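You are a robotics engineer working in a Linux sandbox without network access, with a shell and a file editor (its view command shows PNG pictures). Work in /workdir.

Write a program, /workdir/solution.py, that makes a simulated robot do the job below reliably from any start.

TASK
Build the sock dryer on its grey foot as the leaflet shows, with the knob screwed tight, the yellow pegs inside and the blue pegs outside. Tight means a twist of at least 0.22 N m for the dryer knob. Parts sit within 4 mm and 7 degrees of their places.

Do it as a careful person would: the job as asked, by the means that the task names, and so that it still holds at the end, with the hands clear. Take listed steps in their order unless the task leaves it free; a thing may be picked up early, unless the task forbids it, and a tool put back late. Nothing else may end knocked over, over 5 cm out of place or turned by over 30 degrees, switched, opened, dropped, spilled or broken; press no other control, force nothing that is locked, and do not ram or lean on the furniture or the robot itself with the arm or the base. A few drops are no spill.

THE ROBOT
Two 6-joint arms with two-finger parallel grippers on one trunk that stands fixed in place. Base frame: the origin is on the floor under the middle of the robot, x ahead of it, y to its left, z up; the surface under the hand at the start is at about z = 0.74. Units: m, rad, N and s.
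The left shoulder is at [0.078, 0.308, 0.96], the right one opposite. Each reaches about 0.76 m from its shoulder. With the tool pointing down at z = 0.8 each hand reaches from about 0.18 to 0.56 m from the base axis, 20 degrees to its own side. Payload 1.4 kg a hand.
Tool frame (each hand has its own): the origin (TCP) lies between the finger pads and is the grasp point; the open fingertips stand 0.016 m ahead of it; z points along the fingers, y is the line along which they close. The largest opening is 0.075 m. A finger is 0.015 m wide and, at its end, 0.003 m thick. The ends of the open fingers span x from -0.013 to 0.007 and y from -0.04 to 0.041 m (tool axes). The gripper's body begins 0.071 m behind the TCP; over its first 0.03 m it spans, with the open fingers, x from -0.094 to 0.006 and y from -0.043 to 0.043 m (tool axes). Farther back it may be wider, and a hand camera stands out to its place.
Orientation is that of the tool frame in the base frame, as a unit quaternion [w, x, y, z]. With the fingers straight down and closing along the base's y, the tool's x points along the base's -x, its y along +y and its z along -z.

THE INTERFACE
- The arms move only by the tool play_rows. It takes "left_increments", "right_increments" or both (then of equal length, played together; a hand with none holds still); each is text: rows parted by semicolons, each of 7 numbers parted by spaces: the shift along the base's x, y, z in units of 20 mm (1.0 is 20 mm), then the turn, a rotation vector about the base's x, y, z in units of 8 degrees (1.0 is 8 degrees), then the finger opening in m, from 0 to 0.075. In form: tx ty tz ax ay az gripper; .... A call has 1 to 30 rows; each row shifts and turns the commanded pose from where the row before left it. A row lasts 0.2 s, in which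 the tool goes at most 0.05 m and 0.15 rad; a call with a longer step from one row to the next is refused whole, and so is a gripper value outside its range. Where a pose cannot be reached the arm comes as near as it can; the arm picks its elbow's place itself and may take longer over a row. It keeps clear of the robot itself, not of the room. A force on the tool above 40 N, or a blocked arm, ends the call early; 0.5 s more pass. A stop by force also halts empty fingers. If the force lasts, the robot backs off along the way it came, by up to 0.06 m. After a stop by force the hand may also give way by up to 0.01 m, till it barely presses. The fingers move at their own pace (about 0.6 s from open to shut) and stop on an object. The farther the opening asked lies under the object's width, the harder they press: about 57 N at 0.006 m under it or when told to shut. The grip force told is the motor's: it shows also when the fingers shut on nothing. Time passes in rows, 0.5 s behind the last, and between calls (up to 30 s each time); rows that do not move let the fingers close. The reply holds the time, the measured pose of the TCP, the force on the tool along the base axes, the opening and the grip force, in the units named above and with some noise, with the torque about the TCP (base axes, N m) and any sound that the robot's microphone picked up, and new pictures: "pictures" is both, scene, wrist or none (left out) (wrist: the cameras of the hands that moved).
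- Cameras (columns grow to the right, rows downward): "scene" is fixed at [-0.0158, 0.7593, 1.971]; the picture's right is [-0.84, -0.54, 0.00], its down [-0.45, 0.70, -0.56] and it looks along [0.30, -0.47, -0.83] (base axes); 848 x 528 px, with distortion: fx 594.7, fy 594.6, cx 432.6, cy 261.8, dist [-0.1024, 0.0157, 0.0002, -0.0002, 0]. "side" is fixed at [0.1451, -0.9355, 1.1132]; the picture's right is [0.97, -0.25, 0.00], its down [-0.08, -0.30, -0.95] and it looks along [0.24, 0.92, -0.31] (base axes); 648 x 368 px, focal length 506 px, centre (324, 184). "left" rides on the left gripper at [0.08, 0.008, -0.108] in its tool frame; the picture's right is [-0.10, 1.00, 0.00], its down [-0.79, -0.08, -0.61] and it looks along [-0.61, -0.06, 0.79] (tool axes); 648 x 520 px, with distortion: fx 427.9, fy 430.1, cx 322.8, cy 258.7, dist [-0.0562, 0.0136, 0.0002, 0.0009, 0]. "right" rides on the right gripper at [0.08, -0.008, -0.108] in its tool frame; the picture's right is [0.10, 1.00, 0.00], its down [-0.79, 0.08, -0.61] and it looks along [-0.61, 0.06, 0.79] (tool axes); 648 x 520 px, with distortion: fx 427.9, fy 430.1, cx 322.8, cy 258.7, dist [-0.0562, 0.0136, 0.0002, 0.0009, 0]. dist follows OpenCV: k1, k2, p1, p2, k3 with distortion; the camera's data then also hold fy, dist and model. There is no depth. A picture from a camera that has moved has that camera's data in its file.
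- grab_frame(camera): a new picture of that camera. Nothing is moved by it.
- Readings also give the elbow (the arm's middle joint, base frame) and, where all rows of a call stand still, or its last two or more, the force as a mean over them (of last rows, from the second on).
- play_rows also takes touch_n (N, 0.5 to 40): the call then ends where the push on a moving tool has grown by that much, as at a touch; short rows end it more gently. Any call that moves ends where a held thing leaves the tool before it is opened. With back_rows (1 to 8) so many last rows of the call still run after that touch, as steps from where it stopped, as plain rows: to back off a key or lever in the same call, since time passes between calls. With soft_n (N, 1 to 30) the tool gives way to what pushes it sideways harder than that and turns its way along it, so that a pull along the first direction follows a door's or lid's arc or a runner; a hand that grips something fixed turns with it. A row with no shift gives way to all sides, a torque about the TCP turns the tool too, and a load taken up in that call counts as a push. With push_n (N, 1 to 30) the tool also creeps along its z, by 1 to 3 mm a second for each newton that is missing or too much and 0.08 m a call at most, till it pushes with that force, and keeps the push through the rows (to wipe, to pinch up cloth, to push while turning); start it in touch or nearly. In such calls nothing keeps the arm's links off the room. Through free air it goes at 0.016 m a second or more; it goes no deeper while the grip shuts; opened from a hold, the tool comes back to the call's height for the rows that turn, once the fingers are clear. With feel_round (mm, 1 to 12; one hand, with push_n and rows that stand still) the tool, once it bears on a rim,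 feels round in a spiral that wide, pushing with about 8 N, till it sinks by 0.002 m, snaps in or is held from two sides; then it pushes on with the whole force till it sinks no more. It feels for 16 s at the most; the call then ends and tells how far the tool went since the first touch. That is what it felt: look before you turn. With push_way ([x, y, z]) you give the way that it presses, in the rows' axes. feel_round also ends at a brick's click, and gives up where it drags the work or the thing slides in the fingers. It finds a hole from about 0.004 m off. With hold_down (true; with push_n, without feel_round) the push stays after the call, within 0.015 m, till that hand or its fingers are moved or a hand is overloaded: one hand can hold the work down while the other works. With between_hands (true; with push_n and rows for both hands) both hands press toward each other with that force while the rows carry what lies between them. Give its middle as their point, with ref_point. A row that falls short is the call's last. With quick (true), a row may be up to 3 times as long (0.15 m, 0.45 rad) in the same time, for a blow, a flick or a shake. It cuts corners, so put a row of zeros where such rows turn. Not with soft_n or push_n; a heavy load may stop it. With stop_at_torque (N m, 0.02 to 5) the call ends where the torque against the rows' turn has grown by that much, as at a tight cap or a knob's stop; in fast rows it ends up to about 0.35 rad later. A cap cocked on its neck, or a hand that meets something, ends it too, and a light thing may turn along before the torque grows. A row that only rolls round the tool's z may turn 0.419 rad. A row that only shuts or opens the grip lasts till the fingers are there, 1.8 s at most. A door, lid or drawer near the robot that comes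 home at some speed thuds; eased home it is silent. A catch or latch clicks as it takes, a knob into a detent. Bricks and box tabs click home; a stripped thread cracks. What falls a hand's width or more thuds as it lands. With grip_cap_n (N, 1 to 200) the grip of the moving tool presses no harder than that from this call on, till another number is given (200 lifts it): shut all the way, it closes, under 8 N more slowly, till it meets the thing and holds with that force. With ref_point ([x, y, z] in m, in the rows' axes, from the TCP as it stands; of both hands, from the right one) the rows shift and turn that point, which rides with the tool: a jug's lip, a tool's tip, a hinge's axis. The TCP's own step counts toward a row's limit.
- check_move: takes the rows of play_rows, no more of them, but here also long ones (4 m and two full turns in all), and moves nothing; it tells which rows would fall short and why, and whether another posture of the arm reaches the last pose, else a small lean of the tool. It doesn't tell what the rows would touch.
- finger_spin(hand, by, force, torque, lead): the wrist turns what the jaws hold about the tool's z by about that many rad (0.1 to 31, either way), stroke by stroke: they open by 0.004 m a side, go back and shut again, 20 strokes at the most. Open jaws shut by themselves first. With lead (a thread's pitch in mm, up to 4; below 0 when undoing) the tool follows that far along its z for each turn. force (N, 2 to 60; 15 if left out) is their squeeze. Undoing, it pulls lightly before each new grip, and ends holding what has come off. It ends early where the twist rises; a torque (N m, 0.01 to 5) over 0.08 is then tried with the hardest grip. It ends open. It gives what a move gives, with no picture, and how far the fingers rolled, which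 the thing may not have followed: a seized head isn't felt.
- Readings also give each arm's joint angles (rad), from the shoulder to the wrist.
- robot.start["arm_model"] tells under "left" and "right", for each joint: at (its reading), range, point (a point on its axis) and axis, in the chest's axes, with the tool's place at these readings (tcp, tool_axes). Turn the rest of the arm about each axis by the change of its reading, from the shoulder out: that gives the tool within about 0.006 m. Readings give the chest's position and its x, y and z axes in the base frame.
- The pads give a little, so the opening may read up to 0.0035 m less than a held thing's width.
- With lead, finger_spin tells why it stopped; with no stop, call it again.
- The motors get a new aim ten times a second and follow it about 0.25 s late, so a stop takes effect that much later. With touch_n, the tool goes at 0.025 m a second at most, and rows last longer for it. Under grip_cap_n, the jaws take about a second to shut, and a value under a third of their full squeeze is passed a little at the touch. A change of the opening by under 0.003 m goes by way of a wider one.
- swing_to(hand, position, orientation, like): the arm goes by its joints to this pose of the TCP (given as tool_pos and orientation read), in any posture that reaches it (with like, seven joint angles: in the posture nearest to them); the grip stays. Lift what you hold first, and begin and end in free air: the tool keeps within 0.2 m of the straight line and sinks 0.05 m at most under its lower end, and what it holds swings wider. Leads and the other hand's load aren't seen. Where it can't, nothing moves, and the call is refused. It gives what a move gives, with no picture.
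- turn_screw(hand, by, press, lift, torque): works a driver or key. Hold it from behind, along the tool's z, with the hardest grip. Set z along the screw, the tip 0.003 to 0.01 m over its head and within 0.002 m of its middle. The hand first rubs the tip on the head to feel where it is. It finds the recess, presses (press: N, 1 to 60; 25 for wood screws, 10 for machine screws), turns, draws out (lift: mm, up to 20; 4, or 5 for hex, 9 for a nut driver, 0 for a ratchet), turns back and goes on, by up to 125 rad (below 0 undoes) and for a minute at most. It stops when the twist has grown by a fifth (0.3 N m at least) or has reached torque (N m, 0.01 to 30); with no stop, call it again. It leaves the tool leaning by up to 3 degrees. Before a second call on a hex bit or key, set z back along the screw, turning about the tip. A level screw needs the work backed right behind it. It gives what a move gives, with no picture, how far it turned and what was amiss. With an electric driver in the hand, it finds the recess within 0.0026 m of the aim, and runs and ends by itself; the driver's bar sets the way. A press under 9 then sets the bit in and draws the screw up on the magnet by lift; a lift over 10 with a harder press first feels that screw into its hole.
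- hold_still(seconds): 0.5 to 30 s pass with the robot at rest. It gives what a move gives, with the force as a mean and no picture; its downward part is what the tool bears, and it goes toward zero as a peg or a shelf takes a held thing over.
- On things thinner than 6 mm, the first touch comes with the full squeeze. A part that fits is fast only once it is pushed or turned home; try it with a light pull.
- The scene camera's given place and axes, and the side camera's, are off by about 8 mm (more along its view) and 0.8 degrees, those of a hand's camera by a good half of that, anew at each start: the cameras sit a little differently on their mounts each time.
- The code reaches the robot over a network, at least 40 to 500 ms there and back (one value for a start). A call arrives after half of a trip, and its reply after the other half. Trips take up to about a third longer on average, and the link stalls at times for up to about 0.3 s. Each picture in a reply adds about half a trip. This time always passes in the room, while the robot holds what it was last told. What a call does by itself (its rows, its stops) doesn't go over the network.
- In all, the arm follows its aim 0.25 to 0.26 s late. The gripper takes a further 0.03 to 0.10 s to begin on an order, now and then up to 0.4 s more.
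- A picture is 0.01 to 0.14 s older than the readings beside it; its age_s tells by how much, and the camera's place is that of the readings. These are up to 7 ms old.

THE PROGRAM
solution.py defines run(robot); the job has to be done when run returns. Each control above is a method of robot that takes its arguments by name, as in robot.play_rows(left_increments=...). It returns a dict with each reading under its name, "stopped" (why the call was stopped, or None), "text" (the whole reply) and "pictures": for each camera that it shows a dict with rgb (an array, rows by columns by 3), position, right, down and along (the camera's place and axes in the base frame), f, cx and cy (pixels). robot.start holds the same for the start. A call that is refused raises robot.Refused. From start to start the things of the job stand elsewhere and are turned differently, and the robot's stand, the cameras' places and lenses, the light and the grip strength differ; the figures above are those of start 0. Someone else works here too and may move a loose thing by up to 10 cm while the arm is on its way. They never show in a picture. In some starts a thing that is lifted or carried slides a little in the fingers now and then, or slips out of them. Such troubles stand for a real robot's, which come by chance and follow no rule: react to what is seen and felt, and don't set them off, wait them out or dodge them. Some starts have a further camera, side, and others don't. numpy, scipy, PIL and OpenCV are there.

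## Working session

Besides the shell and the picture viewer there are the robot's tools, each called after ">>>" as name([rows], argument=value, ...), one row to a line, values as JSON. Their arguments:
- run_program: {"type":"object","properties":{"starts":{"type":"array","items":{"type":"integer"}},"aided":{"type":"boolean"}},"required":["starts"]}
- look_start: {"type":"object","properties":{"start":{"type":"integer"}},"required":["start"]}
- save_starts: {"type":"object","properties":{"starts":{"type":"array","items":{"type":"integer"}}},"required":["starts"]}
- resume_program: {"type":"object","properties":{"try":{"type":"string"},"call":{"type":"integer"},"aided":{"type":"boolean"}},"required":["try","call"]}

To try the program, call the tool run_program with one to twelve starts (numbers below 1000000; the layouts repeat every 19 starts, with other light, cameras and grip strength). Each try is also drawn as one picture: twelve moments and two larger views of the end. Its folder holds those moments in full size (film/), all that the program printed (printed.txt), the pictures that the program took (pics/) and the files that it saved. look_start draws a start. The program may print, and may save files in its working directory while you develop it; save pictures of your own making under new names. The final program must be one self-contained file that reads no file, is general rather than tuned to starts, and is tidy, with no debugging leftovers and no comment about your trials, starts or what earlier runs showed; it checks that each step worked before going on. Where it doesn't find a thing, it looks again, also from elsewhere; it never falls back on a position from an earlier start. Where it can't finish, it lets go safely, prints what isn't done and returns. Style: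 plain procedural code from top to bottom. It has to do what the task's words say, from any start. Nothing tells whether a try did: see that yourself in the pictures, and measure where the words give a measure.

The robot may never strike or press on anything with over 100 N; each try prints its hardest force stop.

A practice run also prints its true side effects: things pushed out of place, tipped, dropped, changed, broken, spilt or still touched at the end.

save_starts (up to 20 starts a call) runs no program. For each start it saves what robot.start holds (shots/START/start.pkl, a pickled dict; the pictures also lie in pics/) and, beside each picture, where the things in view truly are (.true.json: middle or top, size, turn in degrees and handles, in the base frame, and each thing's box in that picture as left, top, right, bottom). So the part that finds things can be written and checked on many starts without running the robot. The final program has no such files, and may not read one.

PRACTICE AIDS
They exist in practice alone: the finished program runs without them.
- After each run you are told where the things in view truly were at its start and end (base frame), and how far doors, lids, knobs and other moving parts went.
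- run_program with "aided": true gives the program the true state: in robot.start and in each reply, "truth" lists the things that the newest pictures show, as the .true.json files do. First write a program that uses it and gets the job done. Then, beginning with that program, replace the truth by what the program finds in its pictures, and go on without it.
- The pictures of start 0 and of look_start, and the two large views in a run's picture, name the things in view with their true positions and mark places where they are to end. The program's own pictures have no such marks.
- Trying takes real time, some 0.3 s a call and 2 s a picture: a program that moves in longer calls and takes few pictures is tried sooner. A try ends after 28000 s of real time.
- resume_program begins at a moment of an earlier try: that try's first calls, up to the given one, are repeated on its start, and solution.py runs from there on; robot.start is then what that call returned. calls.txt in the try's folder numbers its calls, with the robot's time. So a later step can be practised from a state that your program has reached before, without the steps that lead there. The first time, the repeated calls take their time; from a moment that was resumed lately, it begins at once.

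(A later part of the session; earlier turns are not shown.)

>>> run_program(starts=[82,83,84,85,86,87,88,89,90,91,92,93])

```text
start 82: the program ran to its end; ended at 2416 s after 941 calls; force stops 0; side effects: none; picture: runs/023_start82/film.png
truly, at the start (base frame, m): dryer foot middle [0.449, -0.027, 0.766], turned 22.0 degrees; drip dish middle [0.324, 0.256, 0.753], turned -98.0 degrees; square post middle [0.544, 0.136, 0.855], turned -109.0 degrees; dryer hub middle [0.636, 0.315, 0.751], turned -88.0 degrees; dryer arm middle [0.221, -0.367, 0.759], turned -84.0 degrees; yellow sock peg middle [0.51, -0.214, 0.788], turned -103.0 degrees; blue sock peg middle [0.557, -0.225, 0.788], turned -103.0 degrees; dryer arm middle [0.236, -0.154, 0.749], turned 60.0 degrees; yellow sock peg middle [0.499, -0.259, 0.788], turned -103.0 degrees; blue sock peg middle [0.546, -0.27, 0.788], turned -103.0 degrees; dryer arm middle [0.298, -0.492, 0.749], turned 34.0 degrees; yellow sock peg middle [0.536, -0.315, 0.788], turned -103.0 degrees; blue sock peg middle [0.489, -0.304, 0.788], turned -103.0 degrees; dryer arm middle [0.406, -0.227, 0.746], turned 89.0 degrees; yellow sock peg middle [0.525, -0.36, 0.788], turned -103.0 degrees; blue sock peg middle [0.478, -0.349, 0.788], turned -103.0 degrees
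truly, at the end (base frame, m): dryer foot middle [0.296, 0.033, 0.766], turned 8.0 degrees; drip dish middle [0.296, 0.033, 0.771], turned -87.0 degrees; square post middle [0.296, 0.033, 0.865], turned -82.0 degrees; dryer hub middle [0.296, 0.033, 0.944], turned -83.0 degrees; dryer arm middle [0.304, -0.032, 0.948], turned -83.0 degrees; yellow sock peg middle [0.51, -0.214, 0.788], turned -103.0 degrees; blue sock peg middle [0.557, -0.225, 0.788], turned -103.0 degrees; dryer arm middle [0.361, 0.042, 0.948], turned 7.0 degrees; yellow sock peg middle [0.499, -0.259, 0.788], turned -103.0 degrees; blue sock peg middle [0.546, -0.27, 0.788], turned -103.0 degrees; dryer arm middle [0.231, 0.025, 0.948], turned -173.0 degrees; yellow sock peg middle [0.536, -0.315, 0.788], turned -103.0 degrees; blue sock peg middle [0.489, -0.304, 0.788], turned -103.0 degrees; dryer arm middle [0.287, 0.098, 0.948], turned 97.0 degrees; yellow sock peg middle [0.525, -0.36, 0.788], turned -103.0 degrees; blue sock peg middle [0.478, -0.349, 0.788], turned -103.0 degrees
trying again: the knob is not where it was
trying again: the foot is not where it was
not found so far: knob
trying again: the knob was not seen in its place
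not found so far: knob
trying again: no knob at hand
not found so far: knob
trying again: no knob at hand
not found so far: knob
trying again: no knob at hand
not found so far: knob
trying again: no knob at hand
not found so far: knob
trying again: no knob at hand
not found so far: knob
trying again: no knob at hand
not found so far: knob
trying again: no knob at hand
not found so far: knob
trying again: no knob at hand
not found so far: knob
trying again: no knob at hand
not found so far: knob
trying again: no knob at hand
not found so far: knob
trying again: no knob at hand
not found so far: knob
trying again: no knob at hand
not found so far: knob
trying again: no knob at hand
not found so far: knob
trying again: no knob at hand
not found so far: knob
trying again: no knob at hand
not found so far: knob
trying again: no knob at hand
not found so far: knob
trying again: no knob at hand
not found so far: knob
trying again: no knob at hand
not found so far: knob
trying again: no knob at hand
Not done: knob 1, tightening the knob, yellow 1, yellow 2, yellow 3, yellow 4, blue 1, blue 2, blue 3, blue 4, the last look

start 83: the program ran to its end; ended at 1339 s after 714 calls; force stops 0; side effects: none; picture: runs/023_start83/film.png
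truly, at the start (base frame, m): dryer foot middle [0.321, 0.173, 0.766], turned 94.0 degrees; drip dish middle [0.35, 0.502, 0.753], turned -94.0 degrees; square post middle [0.552, 0.388, 0.855], turned -75.0 degrees; dryer hub middle [0.589, 0.485, 0.751], turned 103.0 degrees; dryer arm middle [0.223, -0.163, 0.759], turned -99.0 degrees; yellow sock peg middle [0.467, -0.1, 0.788], turned -95.0 degrees; blue sock peg middle [0.515, -0.104, 0.788], turned -95.0 degrees; dryer arm middle [0.516, 0.085, 0.749], turned 171.0 degrees; yellow sock peg middle [0.463, -0.146, 0.788], turned -95.0 degrees; blue sock peg middle [0.51, -0.15, 0.788], turned -95.0 degrees; dryer arm middle [0.485, -0.007, 0.749], turned 9.0 degrees; yellow sock peg middle [0.506, -0.196, 0.788], turned -95.0 degrees; blue sock peg middle [0.459, -0.192, 0.788], turned -95.0 degrees; dryer arm middle [0.667, -0.194, 0.746], turned -76.0 degrees; yellow sock peg middle [0.502, -0.242, 0.788], turned -95.0 degrees; blue sock peg middle [0.454, -0.237, 0.788], turned -95.0 degrees
truly, at the end (base frame, m): dryer foot middle [0.291, 0.029, 0.766], turned 89.0 degrees; drip dish middle [0.291, 0.03, 0.771], turned -9.0 degrees; square post middle [0.29, 0.029, 0.865], turned 178.0 degrees; dryer hub middle [0.291, 0.029, 0.944], turned -3.0 degrees; dryer arm middle [0.288, -0.036, 0.95], turned -92.0 degrees; yellow sock peg middle [0.288, -0.033, 0.945], turned -92.0 degrees; blue sock peg middle [0.392, 0.023, 0.945], turned -3.0 degrees; dryer arm middle [0.356, 0.025, 0.95], turned -3.0 degrees; yellow sock peg middle [0.229, 0.033, 0.945], turned -5.0 degrees; blue sock peg middle [0.287, -0.073, 0.945], turned -91.0 degrees; dryer arm middle [0.294, 0.095, 0.95], turned 88.0 degrees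; yellow sock peg middle [0.353, 0.025, 0.945], turned -2.0 degrees; blue sock peg middle [0.189, 0.036, 0.945], turned -4.0 degrees; dryer arm middle [0.225, 0.033, 0.95], turned 176.0 degrees; yellow sock peg middle [0.293, 0.091, 0.945], turned -92.0 degrees; blue sock peg middle [0.295, 0.131, 0.945], turned -91.0 degrees
trying again: the arm2 is not where it was
The sock dryer is built.

start 84: the program ran to its end; ended at 1373 s after 793 calls; force stops 0; side effects: none; picture: runs/023_start84/film.png
truly, at the start (base frame, m): dryer foot middle [0.482, 0.017, 0.766], turned -179.0 degrees; drip dish middle [0.318, 0.243, 0.753], turned -87.0 degrees; square post middle [0.508, 0.193, 0.855], turned -96.0 degrees; dryer hub middle [0.499, 0.308, 0.751], turned -114.0 degrees; dryer arm middle [0.245, 0.013, 0.749], turned -109.0 degrees; yellow sock peg middle [0.451, -0.2, 0.788], turned -77.0 degrees; blue sock peg middle [0.498, -0.19, 0.788], turned -77.0 degrees; dryer arm middle [0.267, -0.32, 0.759], turned -99.0 degrees; yellow sock peg middle [0.461, -0.245, 0.788], turned -77.0 degrees; blue sock peg middle [0.508, -0.235, 0.788], turned -77.0 degrees; dryer arm middle [0.315, -0.328, 0.759], turned -99.0 degrees; yellow sock peg middle [0.518, -0.279, 0.788], turned -77.0 degrees; blue sock peg middle [0.471, -0.29, 0.788], turned -77.0 degrees; dryer arm middle [0.338, -0.008, 0.749], turned -61.0 degrees; yellow sock peg middle [0.528, -0.324, 0.788], turned -77.0 degrees; blue sock peg middle [0.481, -0.335, 0.788], turned -77.0 degrees
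truly, at the end (base frame, m): dryer foot middle [0.292, 0.024, 0.766], turned -178.0 degrees; drip dish middle [0.291, 0.024, 0.771], turned -85.0 degrees; square post middle [0.292, 0.024, 0.865], turned -179.0 degrees; dryer hub middle [0.292, 0.024, 0.944], turned -179.0 degrees; dryer arm middle [0.358, 0.025, 0.95], turned 1.0 degrees; yellow sock peg middle [0.23, 0.022, 0.945], turned 1.0 degrees; blue sock peg middle [0.394, 0.026, 0.945], turned 1.0 degrees; dryer arm middle [0.294, -0.042, 0.95], turned -87.0 degrees; yellow sock peg middle [0.294, -0.038, 0.945], turned 93.0 degrees; blue sock peg middle [0.286, 0.125, 0.945], turned 91.0 degrees; dryer arm middle [0.226, 0.022, 0.95], turned -179.0 degrees; yellow sock peg middle [0.354, 0.025, 0.945], turned 0.0 degrees; blue sock peg middle [0.296, -0.078, 0.945], turned -88.0 degrees; dryer arm middle [0.289, 0.089, 0.95], turned 93.0 degrees; yellow sock peg middle [0.289, 0.086, 0.945], turned 93.0 degrees; blue sock peg middle [0.19, 0.022, 0.945], turned 1.0 degrees
trying again: the post does not go in
trying again: the arm3 lies otherwise than thought
The sock dryer is built.

start 85: the program ran to its end; ended at 1317 s after 700 calls; force stops 0; side effects: none; picture: runs/023_start85/film.png
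truly, at the start (base frame, m): dryer foot middle [0.276, 0.086, 0.766], turned 171.0 degrees; drip dish middle [0.264, 0.32, 0.753], turned -93.0 degrees; square post middle [0.481, 0.202, 0.855], turned -103.0 degrees; dryer hub middle [0.456, 0.297, 0.751], turned -116.0 degrees; dryer arm middle [0.502, -0.099, 0.749], turned 75.0 degrees; yellow sock peg middle [0.394, -0.254, 0.788], turned -85.0 degrees; blue sock peg middle [0.442, -0.25, 0.788], turned -85.0 degrees; dryer arm middle [0.202, -0.388, 0.749], turned -35.0 degrees; yellow sock peg middle [0.398, -0.3, 0.788], turned -85.0 degrees; blue sock peg middle [0.446, -0.296, 0.788], turned -85.0 degrees; dryer arm middle [0.257, -0.254, 0.759], turned -96.0 degrees; yellow sock peg middle [0.449, -0.342, 0.788], turned -85.0 degrees; blue sock peg middle [0.402, -0.346, 0.788], turned -85.0 degrees; dryer arm middle [0.36, -0.127, 0.749], turned -176.0 degrees; yellow sock peg middle [0.453, -0.388, 0.788], turned -85.0 degrees; blue sock peg middle [0.405, -0.391, 0.788], turned -85.0 degrees
truly, at the end (base frame, m): dryer foot middle [0.289, 0.033, 0.766], turned 179.0 degrees; drip dish middle [0.289, 0.034, 0.771], turned -11.0 degrees; square post middle [0.289, 0.033, 0.865], turned -91.0 degrees; dryer hub middle [0.288, 0.033, 0.944], turned 178.0 degrees; dryer arm middle [0.294, 0.098, 0.95], turned 84.0 degrees; yellow sock peg middle [0.286, -0.03, 0.945], turned -93.0 degrees; blue sock peg middle [0.187, 0.032, 0.945], turned 0.0 degrees; dryer arm middle [0.354, 0.03, 0.95], turned -2.0 degrees; yellow sock peg middle [0.351, 0.03, 0.945], turned -2.0 degrees; blue sock peg middle [0.39, 0.029, 0.945], turned -2.0 degrees; dryer arm middle [0.286, -0.033, 0.95], turned -92.0 degrees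; yellow sock peg middle [0.227, 0.033, 0.945], turned 1.0 degrees; blue sock peg middle [0.298, 0.134, 0.945], turned 87.0 degrees; dryer arm middle [0.223, 0.032, 0.95], turned -179.0 degrees; yellow sock peg middle [0.294, 0.094, 0.945], turned 86.0 degrees; blue sock peg middle [0.285, -0.069, 0.945], turned 87.0 degrees
The sock dryer is built.

start 86: the program ran to its end; ended at 2016 s after 807 calls; force stops 0; side effects: none; picture: runs/023_start86/film.png
truly, at the start (base frame, m): dryer foot middle [0.335, -0.021, 0.766], turned 6.0 degrees; drip dish middle [0.26, 0.358, 0.753], turned -91.0 degrees; square post middle [0.463, 0.349, 0.855], turned -79.0 degrees; dryer hub middle [0.408, 0.154, 0.751], turned 66.0 degrees; dryer arm middle [0.298, -0.417, 0.749], turned -68.0 degrees; yellow sock peg middle [0.431, -0.16, 0.788], turned -90.0 degrees; blue sock peg middle [0.479, -0.16, 0.788], turned -90.0 degrees; dryer arm middle [0.216, -0.181, 0.759], turned -80.0 degrees; yellow sock peg middle [0.431, -0.206, 0.788], turned -90.0 degrees; blue sock peg middle [0.479, -0.206, 0.788], turned -90.0 degrees; dryer arm middle [0.264, -0.173, 0.759], turned -80.0 degrees; yellow sock peg middle [0.479, -0.252, 0.788], turned -90.0 degrees; blue sock peg middle [0.431, -0.252, 0.788], turned -90.0 degrees; dryer arm middle [0.342, -0.303, 0.749], turned 111.0 degrees; yellow sock peg middle [0.479, -0.298, 0.788], turned -90.0 degrees; blue sock peg middle [0.431, -0.298, 0.788], turned -90.0 degrees
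truly, at the end (base frame, m): dryer foot middle [0.291, 0.022, 0.766], turned 0.0 degrees; drip dish middle [0.291, 0.023, 0.771], turned -95.0 degrees; square post middle [0.291, 0.022, 0.865], turned -179.0 degrees; dryer hub middle [0.291, 0.022, 0.944], turned 0.0 degrees; dryer arm middle [0.226, 0.022, 0.95], turned -179.0 degrees; yellow sock peg middle [0.431, -0.164, 0.788], turned -92.0 degrees; blue sock peg middle [0.479, -0.167, 0.788], turned -93.0 degrees; dryer arm middle [0.357, 0.023, 0.95], turned 0.0 degrees; yellow sock peg middle [0.23, 0.022, 0.945], turned 1.0 degrees; blue sock peg middle [0.476, -0.213, 0.788], turned -93.0 degrees; dryer arm middle [0.291, -0.043, 0.95], turned -90.0 degrees; yellow sock peg middle [0.291, -0.04, 0.945], turned -90.0 degrees; blue sock peg middle [0.426, -0.256, 0.788], turned -94.0 degrees; dryer arm middle [0.291, 0.088, 0.95], turned 90.0 degrees; yellow sock peg middle [0.354, 0.023, 0.945], turned 0.0 degrees; blue sock peg middle [0.423, -0.301, 0.788], turned -94.0 degrees
trying again: the foot is not where it was
trying again: cannot see the stand
trying again: cannot see the stand
trying again: cannot see the stand
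trying again: cannot see the stand
trying again: cannot see the stand
trying again: cannot see the stand
trying again: the stand is not where it was
trying again: could not grip the yellow7
trying again: could not grip the yellow7
trying again: the yellow7 lies otherwise than thought
trying again: cannot see the stand
trying again: the yellow7 lies otherwise than thought
trying again: the stand is not where it was
trying again: could not grip the yellow7
trying again: could not grip the yellow7
trying again: could not grip the yellow7
trying again: could not grip the yellow7
trying again: could not grip the yellow7
trying again: could not grip the yellow7
trying again: could not grip the yellow7
Not done: yellow 4, blue 1, blue 2, blue 3, blue 4, the last look

start 87: the program ran to its end; ended at 1244 s after 717 calls; force stops 0; side effects: none; picture: runs/023_start87/film.png
truly, at the start (base frame, m): dryer foot middle [0.43, 0.008, 0.766], turned 93.0 degrees; drip dish middle [0.266, 0.265, 0.753], turned -88.0 degrees; square post middle [0.487, 0.196, 0.855], turned -102.0 degrees; dryer hub middle [0.244, 0.085, 0.751], turned 32.0 degrees; dryer arm middle [0.181, -0.346, 0.759], turned -90.0 degrees; yellow sock peg middle [0.455, -0.303, 0.788], turned -96.0 degrees; blue sock peg middle [0.503, -0.309, 0.788], turned -96.0 degrees; dryer arm middle [0.339, -0.475, 0.746], turned -134.0 degrees; yellow sock peg middle [0.45, -0.349, 0.788], turned -96.0 degrees; blue sock peg middle [0.498, -0.354, 0.788], turned -96.0 degrees; dryer arm middle [0.255, -0.221, 0.749], turned 35.0 degrees; yellow sock peg middle [0.493, -0.4, 0.788], turned -96.0 degrees; blue sock peg middle [0.445, -0.395, 0.788], turned -96.0 degrees; dryer arm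 middle [0.392, -0.165, 0.749], turned -99.0 degrees; yellow sock peg middle [0.488, -0.446, 0.788], turned -96.0 degrees; blue sock peg middle [0.44, -0.441, 0.788], turned -96.0 degrees
truly, at the end (base frame, m): dryer foot middle [0.288, 0.02, 0.766], turned 90.0 degrees; drip dish middle [0.287, 0.02, 0.771], turned -87.0 degrees; square post middle [0.288, 0.02, 0.865], turned -91.0 degrees; dryer hub middle [0.288, 0.02, 0.944], turned 91.0 degrees; dryer arm middle [0.353, 0.019, 0.95], turned -1.0 degrees; yellow sock peg middle [0.35, 0.019, 0.945], turned -1.0 degrees; blue sock peg middle [0.389, 0.018, 0.945], turned 1.0 degrees; dryer arm middle [0.288, -0.046, 0.95], turned -89.0 degrees; yellow sock peg middle [0.287, 0.082, 0.945], turned 91.0 degrees; blue sock peg middle [0.286, 0.122, 0.945], turned 92.0 degrees; dryer arm middle [0.222, 0.018, 0.95], turned -179.0 degrees; yellow sock peg middle [0.288, -0.042, 0.945], turned -89.0 degrees; blue sock peg middle [0.186, 0.017, 0.945], turned 0.0 degrees; dryer arm middle [0.287, 0.085, 0.95], turned 91.0 degrees; yellow sock peg middle [0.226, 0.018, 0.945], turned 1.0 degrees; blue sock peg middle [0.289, -0.083, 0.945], turned -87.0 degrees
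trying again: could not grip the arm3
trying again: the arm3 is not where it was
trying again: the knob is not tight yet
The sock dryer is built.

start 88: the program ran to its end; ended at 1489 s after 727 calls; force stops 0; side effects: none; picture: runs/023_start88/film.png
truly, at the start (base frame, m): dryer foot middle [0.284, 0.062, 0.766], turned -38.0 degrees; drip dish middle [0.294, 0.362, 0.753], turned -92.0 degrees; square post middle [0.477, 0.25, 0.855], turned -97.0 degrees; dryer hub middle [0.46, 0.471, 0.751], turned 93.0 degrees; dryer arm middle [0.211, -0.099, 0.749], turned -177.0 degrees; yellow sock peg middle [0.437, -0.18, 0.788], turned -93.0 degrees; blue sock peg middle [0.485, -0.183, 0.788], turned -93.0 degrees; dryer arm middle [0.427, -0.446, 0.749], turned 101.0 degrees; yellow sock peg middle [0.434, -0.226, 0.788], turned -93.0 degrees; blue sock peg middle [0.482, -0.229, 0.788], turned -93.0 degrees; dryer arm middle [0.314, -0.3, 0.759], turned -92.0 degrees; yellow sock peg middle [0.479, -0.274, 0.788], turned -93.0 degrees; blue sock peg middle [0.432, -0.272, 0.788], turned -93.0 degrees; dryer arm middle [0.461, -0.114, 0.749], turned 7.0 degrees; yellow sock peg middle [0.477, -0.32, 0.788], turned -93.0 degrees; blue sock peg middle [0.429, -0.318, 0.788], turned -93.0 degrees
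truly, at the end (base frame, m): dryer foot middle [0.287, 0.019, 0.766], turned -2.0 degrees; drip dish middle [0.287, 0.02, 0.771], turned -13.0 degrees; square post middle [0.287, 0.019, 0.865], turned 177.0 degrees; dryer hub middle [0.287, 0.019, 0.944], turned 176.0 degrees; dryer arm middle [0.288, 0.085, 0.95], turned 90.0 degrees; yellow sock peg middle [0.225, 0.02, 0.945], turned -1.0 degrees; blue sock peg middle [0.288, 0.121, 0.945], turned -92.0 degrees; dryer arm middle [0.221, 0.02, 0.95], turned -180.0 degrees; yellow sock peg middle [0.28, -0.042, 0.945], turned -96.0 degrees; blue sock peg middle [0.389, 0.014, 0.945], turned 176.0 degrees; dryer arm middle [0.28, -0.046, 0.95], turned -98.0 degrees; yellow sock peg middle [0.288, 0.081, 0.945], turned -90.0 degrees; blue sock peg middle [0.275, -0.082, 0.945], turned -98.0 degrees; dryer arm middle [0.353, 0.016, 0.95], turned -3.0 degrees; yellow sock peg middle [0.349, 0.016, 0.945], turned -3.0 degrees; blue sock peg middle [0.185, 0.02, 0.945], turned -1.0 degrees
trying again: the hub is not where it was
The sock dryer is built.

start 89: the program ran to its end; ended at 1341 s after 746 calls; force stops 0; side effects: none; picture: runs/023_start89/film.png
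truly, at the start (base frame, m): dryer foot middle [0.385, 0.147, 0.766], turned 41.0 degrees; drip dish middle [0.389, 0.435, 0.753], turned -97.0 degrees; square post middle [0.58, 0.392, 0.855], turned -83.0 degrees; dryer hub middle [0.68, 0.53, 0.751], turned 62.0 degrees; dryer arm middle [0.285, -0.212, 0.759], turned -101.0 degrees; yellow sock peg middle [0.527, -0.155, 0.788], turned -88.0 degrees; blue sock peg middle [0.575, -0.153, 0.788], turned -88.0 degrees; dryer arm middle [0.433, -0.032, 0.749], turned 177.0 degrees; yellow sock peg middle [0.528, -0.201, 0.788], turned -88.0 degrees; blue sock peg middle [0.576, -0.199, 0.788], turned -88.0 degrees; dryer arm middle [0.379, -0.229, 0.759], turned -101.0 degrees; yellow sock peg middle [0.577, -0.245, 0.788], turned -88.0 degrees; blue sock peg middle [0.529, -0.246, 0.788], turned -88.0 degrees; dryer arm middle [0.427, -0.238, 0.759], turned -101.0 degrees; yellow sock peg middle [0.579, -0.291, 0.788], turned -88.0 degrees; blue sock peg middle [0.531, -0.292, 0.788], turned -88.0 degrees
truly, at the end (base frame, m): dryer foot middle [0.301, 0.034, 0.766], turned -1.0 degrees; drip dish middle [0.3, 0.034, 0.771], turned -100.0 degrees; square post middle [0.301, 0.034, 0.865], turned -91.0 degrees; dryer hub middle [0.301, 0.033, 0.944], turned -2.0 degrees; dryer arm middle [0.366, 0.028, 0.95], turned -5.0 degrees; yellow sock peg middle [0.239, 0.034, 0.945], turned -1.0 degrees; blue sock peg middle [0.402, 0.025, 0.945], turned -3.0 degrees; dryer arm middle [0.303, 0.099, 0.95], turned 88.0 degrees; yellow sock peg middle [0.296, -0.028, 0.945], turned -95.0 degrees; blue sock peg middle [0.292, -0.068, 0.945], turned -93.0 degrees; dryer arm middle [0.295, -0.032, 0.95], turned -96.0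 degrees; yellow sock peg middle [0.362, 0.028, 0.945], turned -5.0 degrees; blue sock peg middle [0.199, 0.034, 0.945], turned -2.0 degrees; dryer arm middle [0.235, 0.034, 0.95], turned 180.0 degrees; yellow sock peg middle [0.303, 0.095, 0.945], turned -92.0 degrees; blue sock peg middle [0.304, 0.136, 0.945], turned 90.0 degrees
trying again: the place of the post is not where it was
trying again: the hub is not where it was
trying again: the arm3 sits otherwise in the fingers than thought
trying again: the arm3 sits otherwise in the fingers than thought
trying again: the arm3 sits otherwise in the fingers than thought
trying again: the arm3 sits otherwise in the fingers than thought
The sock dryer is built.

start 90: the program ran to its end; ended at 1391 s after 682 calls; force stops 0; side effects: none; picture: runs/023_start90/film.png
truly, at the start (base frame, m): dryer foot middle [0.336, 0.098, 0.766], turned -158.0 degrees; drip dish middle [0.267, 0.354, 0.753], turned -89.0 degrees; square post middle [0.462, 0.257, 0.855], turned -102.0 degrees; dryer hub middle [0.442, 0.423, 0.751], turned 31.0 degrees; dryer arm middle [0.249, -0.079, 0.749], turned 6.0 degrees; yellow sock peg middle [0.391, -0.178, 0.788], turned -90.0 degrees; blue sock peg middle [0.439, -0.178, 0.788], turned -90.0 degrees; dryer arm middle [0.203, -0.266, 0.759], turned -95.0 degrees; yellow sock peg middle [0.391, -0.224, 0.788], turned -90.0 degrees; blue sock peg middle [0.439, -0.224, 0.788], turned -90.0 degrees; dryer arm middle [0.486, -0.072, 0.749], turned 5.0 degrees; yellow sock peg middle [0.439, -0.27, 0.788], turned -90.0 degrees; blue sock peg middle [0.391, -0.27, 0.788], turned -90.0 degrees; dryer arm middle [0.603, -0.347, 0.749], turned 135.0 degrees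; yellow sock peg middle [0.439, -0.316, 0.788], turned -90.0 degrees; blue sock peg middle [0.391, -0.316, 0.788], turned -90.0 degrees
truly, at the end (base frame, m): dryer foot middle [0.284, 0.022, 0.766], turned 178.0 degrees; drip dish middle [0.283, 0.022, 0.771], turned -91.0 degrees; square post middle [0.283, 0.022, 0.865], turned 177.0 degrees; dryer hub middle [0.283, 0.023, 0.944], turned -94.0 degrees; dryer arm middle [0.218, 0.027, 0.95], turned 177.0 degrees; yellow sock peg middle [0.345, 0.021, 0.945], turned 0.0 degrees; blue sock peg middle [0.276, -0.079, 0.945], turned -94.0 degrees; dryer arm middle [0.349, 0.021, 0.95], turned 0.0 degrees; yellow sock peg middle [0.289, 0.084, 0.945], turned -97.0 degrees; blue sock peg middle [0.293, 0.124, 0.945], turned -94.0 degrees; dryer arm middle [0.279, -0.043, 0.95], turned -94.0 degrees; yellow sock peg middle [0.221, 0.026, 0.945], turned -4.0 degrees; blue sock peg middle [0.181, 0.029, 0.945], turned -5.0 degrees; dryer arm middle [0.29, 0.088, 0.95], turned 84.0 degrees; yellow sock peg middle [0.279, -0.039, 0.945], turned 86.0 degrees; blue sock peg middle [0.385, 0.021, 0.945], turned -2.0 degrees
trying again: the arm1 is not where it was
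The sock dryer is built.

start 91: the program ran to its end; ended at 1436 s after 758 calls; force stops 0; side effects: none; picture: runs/023_start91/film.png
truly, at the start (base frame, m): dryer foot middle [0.457, -0.091, 0.766], turned 89.0 degrees; drip dish middle [0.282, 0.287, 0.753], turned -94.0 degrees; square post middle [0.476, 0.22, 0.855], turned -97.0 degrees; dryer hub middle [0.275, 0.073, 0.751], turned 13.0 degrees; dryer arm middle [0.341, -0.083, 0.749], turned -93.0 degrees; yellow sock peg middle [0.421, -0.239, 0.788], turned -88.0 degrees; blue sock peg middle [0.469, -0.237, 0.788], turned -88.0 degrees; dryer arm middle [0.188, -0.051, 0.749], turned -65.0 degrees; yellow sock peg middle [0.423, -0.285, 0.788], turned -88.0 degrees; blue sock peg middle [0.471, -0.283, 0.788], turned -88.0 degrees; dryer arm middle [0.547, -0.423, 0.749], turned 33.0 degrees; yellow sock peg middle [0.473, -0.329, 0.788], turned -88.0 degrees; blue sock peg middle [0.425, -0.331, 0.788], turned -88.0 degrees; dryer arm middle [0.318, -0.465, 0.749], turned -149.0 degrees; yellow sock peg middle [0.475, -0.375, 0.788], turned -88.0 degrees; blue sock peg middle [0.427, -0.377, 0.788], turned -88.0 degrees
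truly, at the end (base frame, m): dryer foot middle [0.291, 0.017, 0.766], turned 88.0 degrees; drip dish middle [0.291, 0.017, 0.771], turned -98.0 degrees; square post middle [0.291, 0.017, 0.865], turned -92.0 degrees; dryer hub middle [0.291, 0.017, 0.944], turned -2.0 degrees; dryer arm middle [0.286, -0.049, 0.95], turned -94.0 degrees; yellow sock peg middle [0.353, 0.014, 0.945], turned -2.0 degrees; blue sock peg middle [0.283, -0.085, 0.945], turned -92.0 degrees; dryer arm middle [0.225, 0.016, 0.95], turned -179.0 degrees; yellow sock peg middle [0.293, 0.079, 0.945], turned -92.0 degrees; blue sock peg middle [0.189, 0.016, 0.945], turned 0.0 degrees; dryer arm middle [0.293, 0.082, 0.95], turned 88.0 degrees; yellow sock peg middle [0.229, 0.017, 0.945], turned 1.0 degrees; blue sock peg middle [0.393, 0.014, 0.945], turned -2.0 degrees; dryer arm middle [0.356, 0.014, 0.95], turned -2.0 degrees; yellow sock peg middle [0.286, -0.045, 0.945], turned 85.0 degrees; blue sock peg middle [0.294, 0.118, 0.945], turned 88.0 degrees
trying again: the arm1 sits otherwise in the fingers than thought
trying again: the arm3 sits otherwise in the fingers than thought
trying again: the arm3 sits otherwise in the fingers than thought
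The sock dryer is built.

start 92: the program ran to its end; ended at 1366 s after 684 calls; force stops 0; side effects: none; picture: runs/023_start92/film.png
truly, at the start (base frame, m): dryer foot middle [0.432, -0.027, 0.766], turned -98.0 degrees; drip dish middle [0.334, 0.234, 0.753], turned -86.0 degrees; square post middle [0.523, 0.158, 0.855], turned -94.0 degrees; dryer hub middle [0.511, 0.314, 0.751], turned -165.0 degrees; dryer arm middle [0.422, -0.152, 0.749], turned -165.0 degrees; yellow sock peg middle [0.467, -0.271, 0.788], turned -84.0 degrees; blue sock peg middle [0.515, -0.266, 0.788], turned -84.0 degrees; dryer arm middle [0.273, -0.014, 0.749], turned 23.0 degrees; yellow sock peg middle [0.472, -0.317, 0.788], turned -84.0 degrees; blue sock peg middle [0.52, -0.312, 0.788], turned -84.0 degrees; dryer arm middle [0.306, -0.361, 0.759], turned -71.0 degrees; yellow sock peg middle [0.525, -0.358, 0.788], turned -84.0 degrees; blue sock peg middle [0.477, -0.363, 0.788], turned -84.0 degrees; dryer arm middle [0.351, -0.346, 0.759], turned -71.0 degrees; yellow sock peg middle [0.53, -0.403, 0.788], turned -84.0 degrees; blue sock peg middle [0.482, -0.408, 0.788], turned -84.0 degrees
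truly, at the end (base frame, m): dryer foot middle [0.305, 0.022, 0.766], turned -90.0 degrees; drip dish middle [0.305, 0.023, 0.771], turned -83.0 degrees; square post middle [0.305, 0.022, 0.865], turned -90.0 degrees; dryer hub middle [0.305, 0.022, 0.944], turned -180.0 degrees; dryer arm middle [0.24, 0.022, 0.95], turned -180.0 degrees; yellow sock peg middle [0.368, 0.023, 0.945], turned 1.0 degrees; blue sock peg middle [0.203, 0.022, 0.945], turned 0.0 degrees; dryer arm middle [0.305, -0.044, 0.95], turned -90.0 degrees; yellow sock peg middle [0.308, 0.084, 0.945], turned 87.0 degrees; blue sock peg middle [0.305, -0.08, 0.945], turned -88.0 degrees; dryer arm middle [0.308, 0.087, 0.95], turned 87.0 degrees; yellow sock peg middle [0.243, 0.022, 0.945], turned 0.0 degrees; blue sock peg middle [0.408, 0.023, 0.945], turned 2.0 degrees; dryer arm middle [0.371, 0.022, 0.95], turned 1.0 degrees; yellow sock peg middle [0.305, -0.04, 0.945], turned 89.0 degrees; blue sock peg middle [0.31, 0.123, 0.945], turned 87.0 degrees
The sock dryer is built.

start 93: the program ran to its end; ended at 1545 s after 670 calls; force stops 0; side effects: none; picture: runs/023_start93/film.png
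truly, at the start (base frame, m): dryer foot middle [0.411, 0.066, 0.766], turned -157.0 degrees; drip dish middle [0.275, 0.326, 0.753], turned -81.0 degrees; square post middle [0.481, 0.246, 0.855], turned -93.0 degrees; dryer hub middle [0.464, 0.382, 0.751], turned -91.0 degrees; dryer arm middle [0.237, -0.404, 0.749], turned -1.0 degrees; yellow sock peg middle [0.402, -0.166, 0.788], turned -93.0 degrees; blue sock peg middle [0.45, -0.168, 0.788], turned -93.0 degrees; dryer arm middle [0.201, -0.145, 0.749], turned -1.0 degrees; yellow sock peg middle [0.399, -0.212, 0.788], turned -93.0 degrees; blue sock peg middle [0.447, -0.214, 0.788], turned -93.0 degrees; dryer arm middle [0.427, -0.504, 0.749], turned 58.0 degrees; yellow sock peg middle [0.445, -0.26, 0.788], turned -93.0 degrees; blue sock peg middle [0.397, -0.257, 0.788], turned -93.0 degrees; dryer arm middle [0.325, -0.296, 0.759], turned -90.0 degrees; yellow sock peg middle [0.442, -0.306, 0.788], turned -93.0 degrees; blue sock peg middle [0.394, -0.303, 0.788], turned -93.0 degrees
truly, at the end (base frame, m): dryer foot middle [0.304, 0.023, 0.766], turned 178.0 degrees; drip dish middle [0.303, 0.024, 0.771], turned -82.0 degrees; square post middle [0.304, 0.023, 0.865], turned -92.0 degrees; dryer hub middle [0.303, 0.023, 0.944], turned -93.0 degrees; dryer arm middle [0.238, 0.027, 0.95], turned 176.0 degrees; yellow sock peg middle [0.305, 0.085, 0.945], turned -92.0 degrees; blue sock peg middle [0.405, 0.022, 0.945], turned 178.0 degrees; dryer arm middle [0.369, 0.022, 0.95], turned 0.0 degrees; yellow sock peg middle [0.241, 0.027, 0.945], turned -4.0 degrees; blue sock peg middle [0.305, 0.125, 0.945], turned -89.0 degrees; dryer arm middle [0.305, 0.089, 0.95], turned 90.0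 degrees; yellow sock peg middle [0.366, 0.022, 0.945], turned 0.0 degrees; blue sock peg middle [0.299, -0.078, 0.945], turned -93.0 degrees; dryer arm middle [0.3, -0.042, 0.95], turned -92.0 degrees; yellow sock peg middle [0.3, -0.038, 0.945], turned -93.0 degrees; blue sock peg middle [0.202, 0.03, 0.945], turned -4.0 degrees
trying again: the arm3 sits otherwise in the fingers than thought
The sock dryer is built.
```

View /workdir/runs/023_start82/film.png

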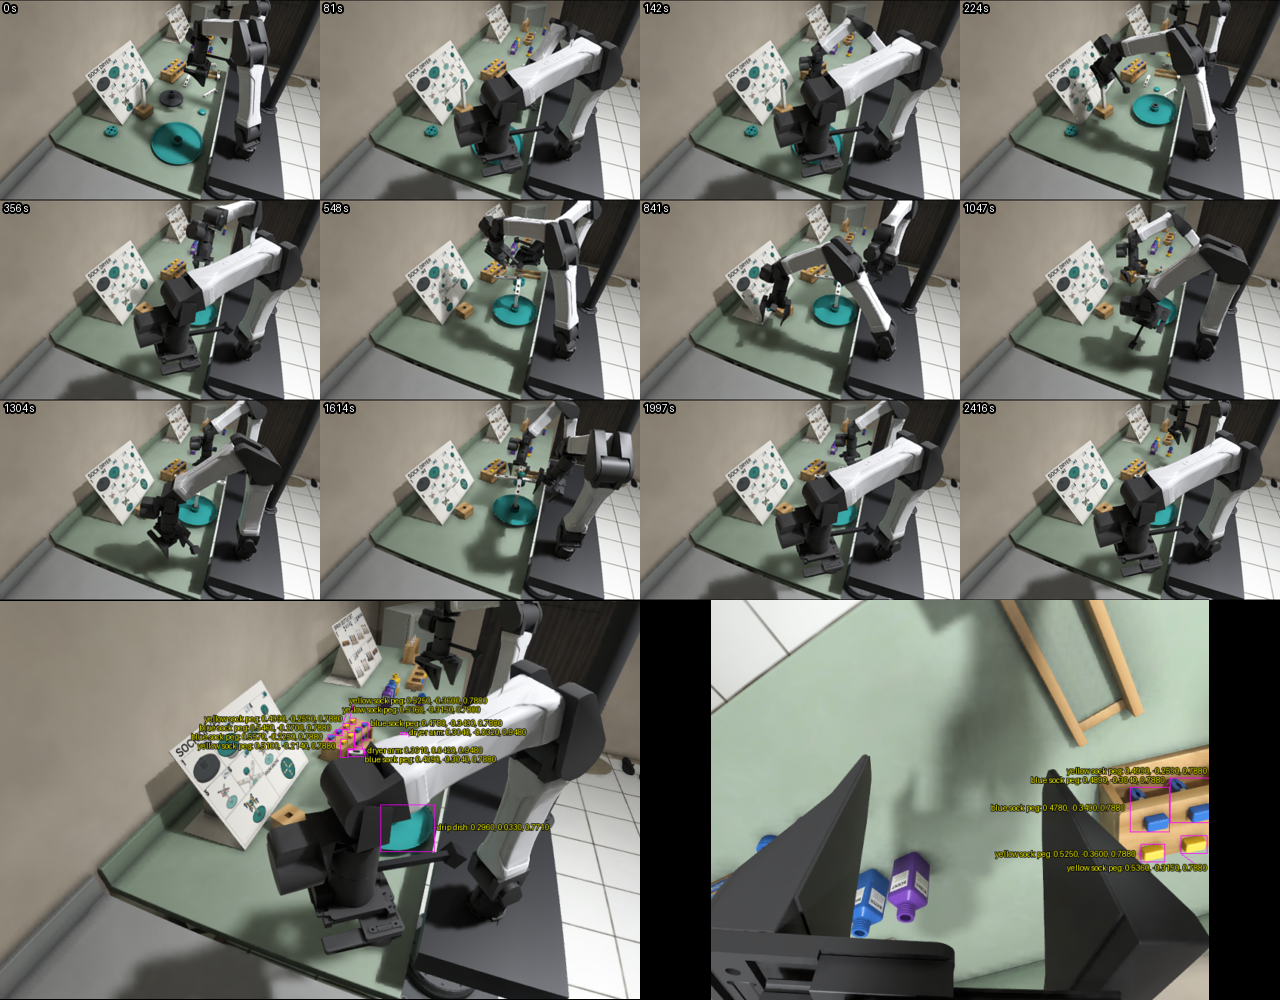

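```bash
cd /workdir; ls runs/023_start82 | head -20; ls runs/023_start82/pics | wc -l; head -5 runs/023_start82/calls.txt | cut -c1-250; cat ov.py | head -40
```

```text
calls.txt
film
film.png
pics
printed.txt
solution.py
682
1 3.9 s play_rows
2 4.0 s grab_frame
3 4.2 s grab_frame
4 7.2 s play_rows
5 7.3 s grab_frame
[ctx4] first full run of pipeline begins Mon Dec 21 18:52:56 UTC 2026
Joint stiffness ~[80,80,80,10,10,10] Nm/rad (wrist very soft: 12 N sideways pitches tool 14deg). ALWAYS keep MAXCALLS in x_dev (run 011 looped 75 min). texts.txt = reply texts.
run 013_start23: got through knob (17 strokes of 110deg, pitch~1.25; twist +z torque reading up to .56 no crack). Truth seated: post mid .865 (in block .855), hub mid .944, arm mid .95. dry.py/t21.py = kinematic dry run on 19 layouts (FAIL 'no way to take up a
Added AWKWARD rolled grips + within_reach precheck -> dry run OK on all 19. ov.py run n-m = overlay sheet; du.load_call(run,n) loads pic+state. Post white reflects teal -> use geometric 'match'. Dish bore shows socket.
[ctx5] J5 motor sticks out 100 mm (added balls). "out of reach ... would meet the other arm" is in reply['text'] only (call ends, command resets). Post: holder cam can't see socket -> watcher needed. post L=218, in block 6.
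"""ov.py run n1 n2 ... [-s scale] [-c x0,y0,x1,y1] [-w cols]: contact sheet of overlays"""
import sys,cv2,numpy as np,glob,os
a=sys.argv[1:];o=dict(s='0.5',c='0,0,1296,1040',w='2')
for k in 'scw':
    if '-'+k in a: i=a.index('-'+k);o[k]=a[i+1];del a[i:i+2]
d=glob.glob('/workdir/runs/'+a[0]+'*')[0];F=sorted(glob.glob(d+'/o*.jpg'));N=[int(os.path.basename(f)[1:5]) for f in F];sel=[]
for t in a[1:]:
    lo,hi=(t.split('-')*2)[:2];sel+=[f for f,n in zip(F,N) if int(lo)<=n<=int(hi)]
x0,y0,x1,y1=map(int,o['c'].split(','));s=float(o['s']);w=int(o['w']);I=[]
for f in sel:
    im=cv2.imread(f);c=im[y0:y1,x0:x1].copy();c[:36,:min(700,x1-x0)]=im[:36,:min(700,x1-x0)];I.append(cv2.resize(c,None,fx=s,fy=s,interpolation=cv2.INTER_AREA))
I+=[I[0]*0]*(-len(I)%w);cv2.imwrite('/workdir/v/a.png',np.vstack([np.hstack(I[k:k+w]) for k in range(0,len(I),w)]));print([os.path.basename(f) for f in sel])
```

```bash
cd /workdir; ls runs/023_start82/pics | grep png | tr '\n' ' ' | cut -c1-6000; echo; cat runs/023_start82/pics/$(ls runs/023_start82/pics | grep json | sed -n 100p); cat sheet.py
```

```text
000_left.png 000_right.png 000_scene.png 000_side.png 002_left.png 003_right.png 006_left.png 007_right.png 009_left.png 010_right.png 013_left.png 014_right.png 016_left.png 017_right.png 021_right.png 025_right.png 028_right.png 032_right.png 041_right.png 050_right.png 055_right.png 059_right.png 064_right.png 095_right.png 099_left.png 1000_left.png 1002_left.png 1004_right.png 1006_left.png 108_left.png 111_left.png 129_left.png 134_left.png 137_left.png 148_left.png 151_left.png 153_right.png 155_left.png 157_right.png 171_left.png 175_left.png 179_left.png 182_left.png 193_left.png 196_left.png 198_left.png 206_left.png 210_left.png 213_right.png 220_right.png 224_right.png 226_right.png 232_right.png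 236_right.png 241_right.png 246_right.png 248_right.png 252_left.png 254_right.png 256_left.png 265_right.png 270_right.png 273_right.png 278_left.png 286_left.png 289_left.png 291_right.png 300_right.png 304_right.png 307_right.png 316_right.png 320_right.png 324_right.png 331_right.png 334_right.png 337_left.png 348_left.png 351_left.png 353_left.png 363_left.png 367_left.png 370_right.png 375_right.png 378_right.png 382_left.png 391_left.png 394_left.png 397_left.png 400_right.png 407_left.png 409_right.png 414_left.png 416_right.png 424_left.png 426_right.png 431_left.png 433_right.png 443_left.png 446_right.png 450_left.png 453_left.png 455_right.png 456_left.png 458_left.png 460_left.png 462_left.png 464_right.png 466_left.png 469_right.png 471_left.png 473_left.png 475_right.png 477_left.png 479_left.png 481_right.png 484_left.png 486_right.png 488_left.png 489_right.png 492_right.png 494_left.png 496_right.png 498_right.png 500_left.png 503_right.png 505_left.png 507_left.png 509_right.png 511_left.png 515_left.png 517_right.png 520_left.png 522_right.png 524_left.png 526_left.png 528_left.png 531_right.png 533_right.png 536_right.png 539_left.png 541_left.png 545_left.png 547_right.png 549_left.png 551_right.png 553_right.png 555_right.png 558_left.png 560_right.png 562_right.png 564_left.png 566_left.png 569_left.png 574_left.png 576_right.png 579_left.png 581_left.png 583_right.png 585_left.png 588_left.png 590_right.png 592_right.png 595_left.png 597_left.png 600_right.png 604_left.png 606_right.png 608_left.png 610_right.png 612_right.png 614_right.png 616_left.png 618_right.png 620_left.png 622_left.png 625_left.png 627_right.png 631_left.png 633_right.png 635_left.png 637_left.png 639_left.png 641_left.png 643_right.png 645_left.png 648_left.png 650_right.png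 652_left.png 654_left.png 658_left.png 660_right.png 662_right.png 664_left.png 666_left.png 668_right.png 670_left.png 671_right.png 674_left.png 676_left.png 678_left.png 680_right.png 684_left.png 686_right.png 688_left.png 691_left.png 693_right.png 695_left.png 698_right.png 700_right.png 701_left.png 703_right.png 704_left.png 706_left.png 710_left.png 712_right.png 715_left.png 717_right.png 720_right.png 722_left.png 724_left.png 726_left.png 729_right.png 731_right.png 733_right.png 735_right.png 739_left.png 741_right.png 743_left.png 746_left.png 748_right.png 750_left.png 752_left.png 754_right.png 756_right.png 758_right.png 760_left.png 762_left.png 766_left.png 768_right.png 770_left.png 772_left.png 775_right.png 777_right.png 779_right.png 781_left.png 783_left.png 785_right.png 787_left.png 789_left.png 793_left.png 795_right.png 797_left.png 799_left.png 801_left.png 804_right.png 806_right.png 807_right.png 809_left.png 811_left.png 813_right.png 815_left.png 819_left.png 821_right.png 823_left.png 825_left.png 827_left.png 829_right.png 831_right.png 833_left.png 835_right.png 837_left.png 840_left.png 842_left.png 846_left.png 848_right.png 851_left.png 853_left.png 855_right.png 857_right.png 859_left.png 861_right.png 863_right.png 866_left.png 868_left.png 870_right.png 875_left.png 877_right.png 879_left.png 881_left.png 883_right.png 885_right.png 887_left.png 889_right.png 891_right.png 894_left.png 896_left.png 898_right.png 902_left.png 904_right.png 907_left.png 909_right.png 911_left.png 913_right.png 915_right.png 916_left.png 918_left.png 920_right.png 922_left.png 924_left.png 928_left.png 930_right.png 932_left.png 934_left.png 936_right.png 938_left.png 940_left.png 942_right.png 946_right.png 947_left.png 949_left.png 951_right.png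 955_left.png 957_right.png 959_left.png 961_right.png 964_left.png 966_right.png 967_left.png 969_right.png 971_left.png 973_right.png 975_left.png 977_left.png 981_left.png 983_right.png 986_left.png 989_left.png 991_right.png 993_left.png 996_right.png 998_right.png 

{"position": [0.338, 0.1967, 1.0396], "right": [0.9623, -0.269, 0.0393], "down": [-0.0736, -0.1185, 0.9902], "along": [-0.2617, -0.9558, -0.1338], "f": 427.9, "cx": 322.8, "cy": 258.7, "fy": 430.1, "dist": [-0.0562, 0.0136, 0.0002, 0.0009, 0], "model": "radial", "age_s": 0.097}import cv2,numpy as np,glob,sys
# usage: sheet.py out cols scale files...
out,cols,sc=sys.argv[1],int(sys.argv[2]),float(sys.argv[3])
ims=[]
for f in sys.argv[4:]:
    im=cv2.imread(f)
    if im.shape[:2]==(520,648): im=im[::-1,::-1].copy()
    im=cv2.resize(im,None,fx=sc,fy=sc,interpolation=cv2.INTER_AREA if sc<1 else cv2.INTER_CUBIC)
    cv2.putText(im,f.split('/')[-1][:-4],(5,15),0,0.5,(0,255,255),1); ims.append(im)
H=max(i.shape[0] for i in ims);W=max(i.shape[1] for i in ims)
ims=[cv2.copyMakeBorder(i,0,H-i.shape[0],0,W-i.shape[1],0) for i in ims]
while len(ims)%cols: ims.append(ims[0]*0)
cv2.imwrite(out,np.vstack([np.hstack(ims[i:i+cols]) for i in range(0,len(ims),cols)]))
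```

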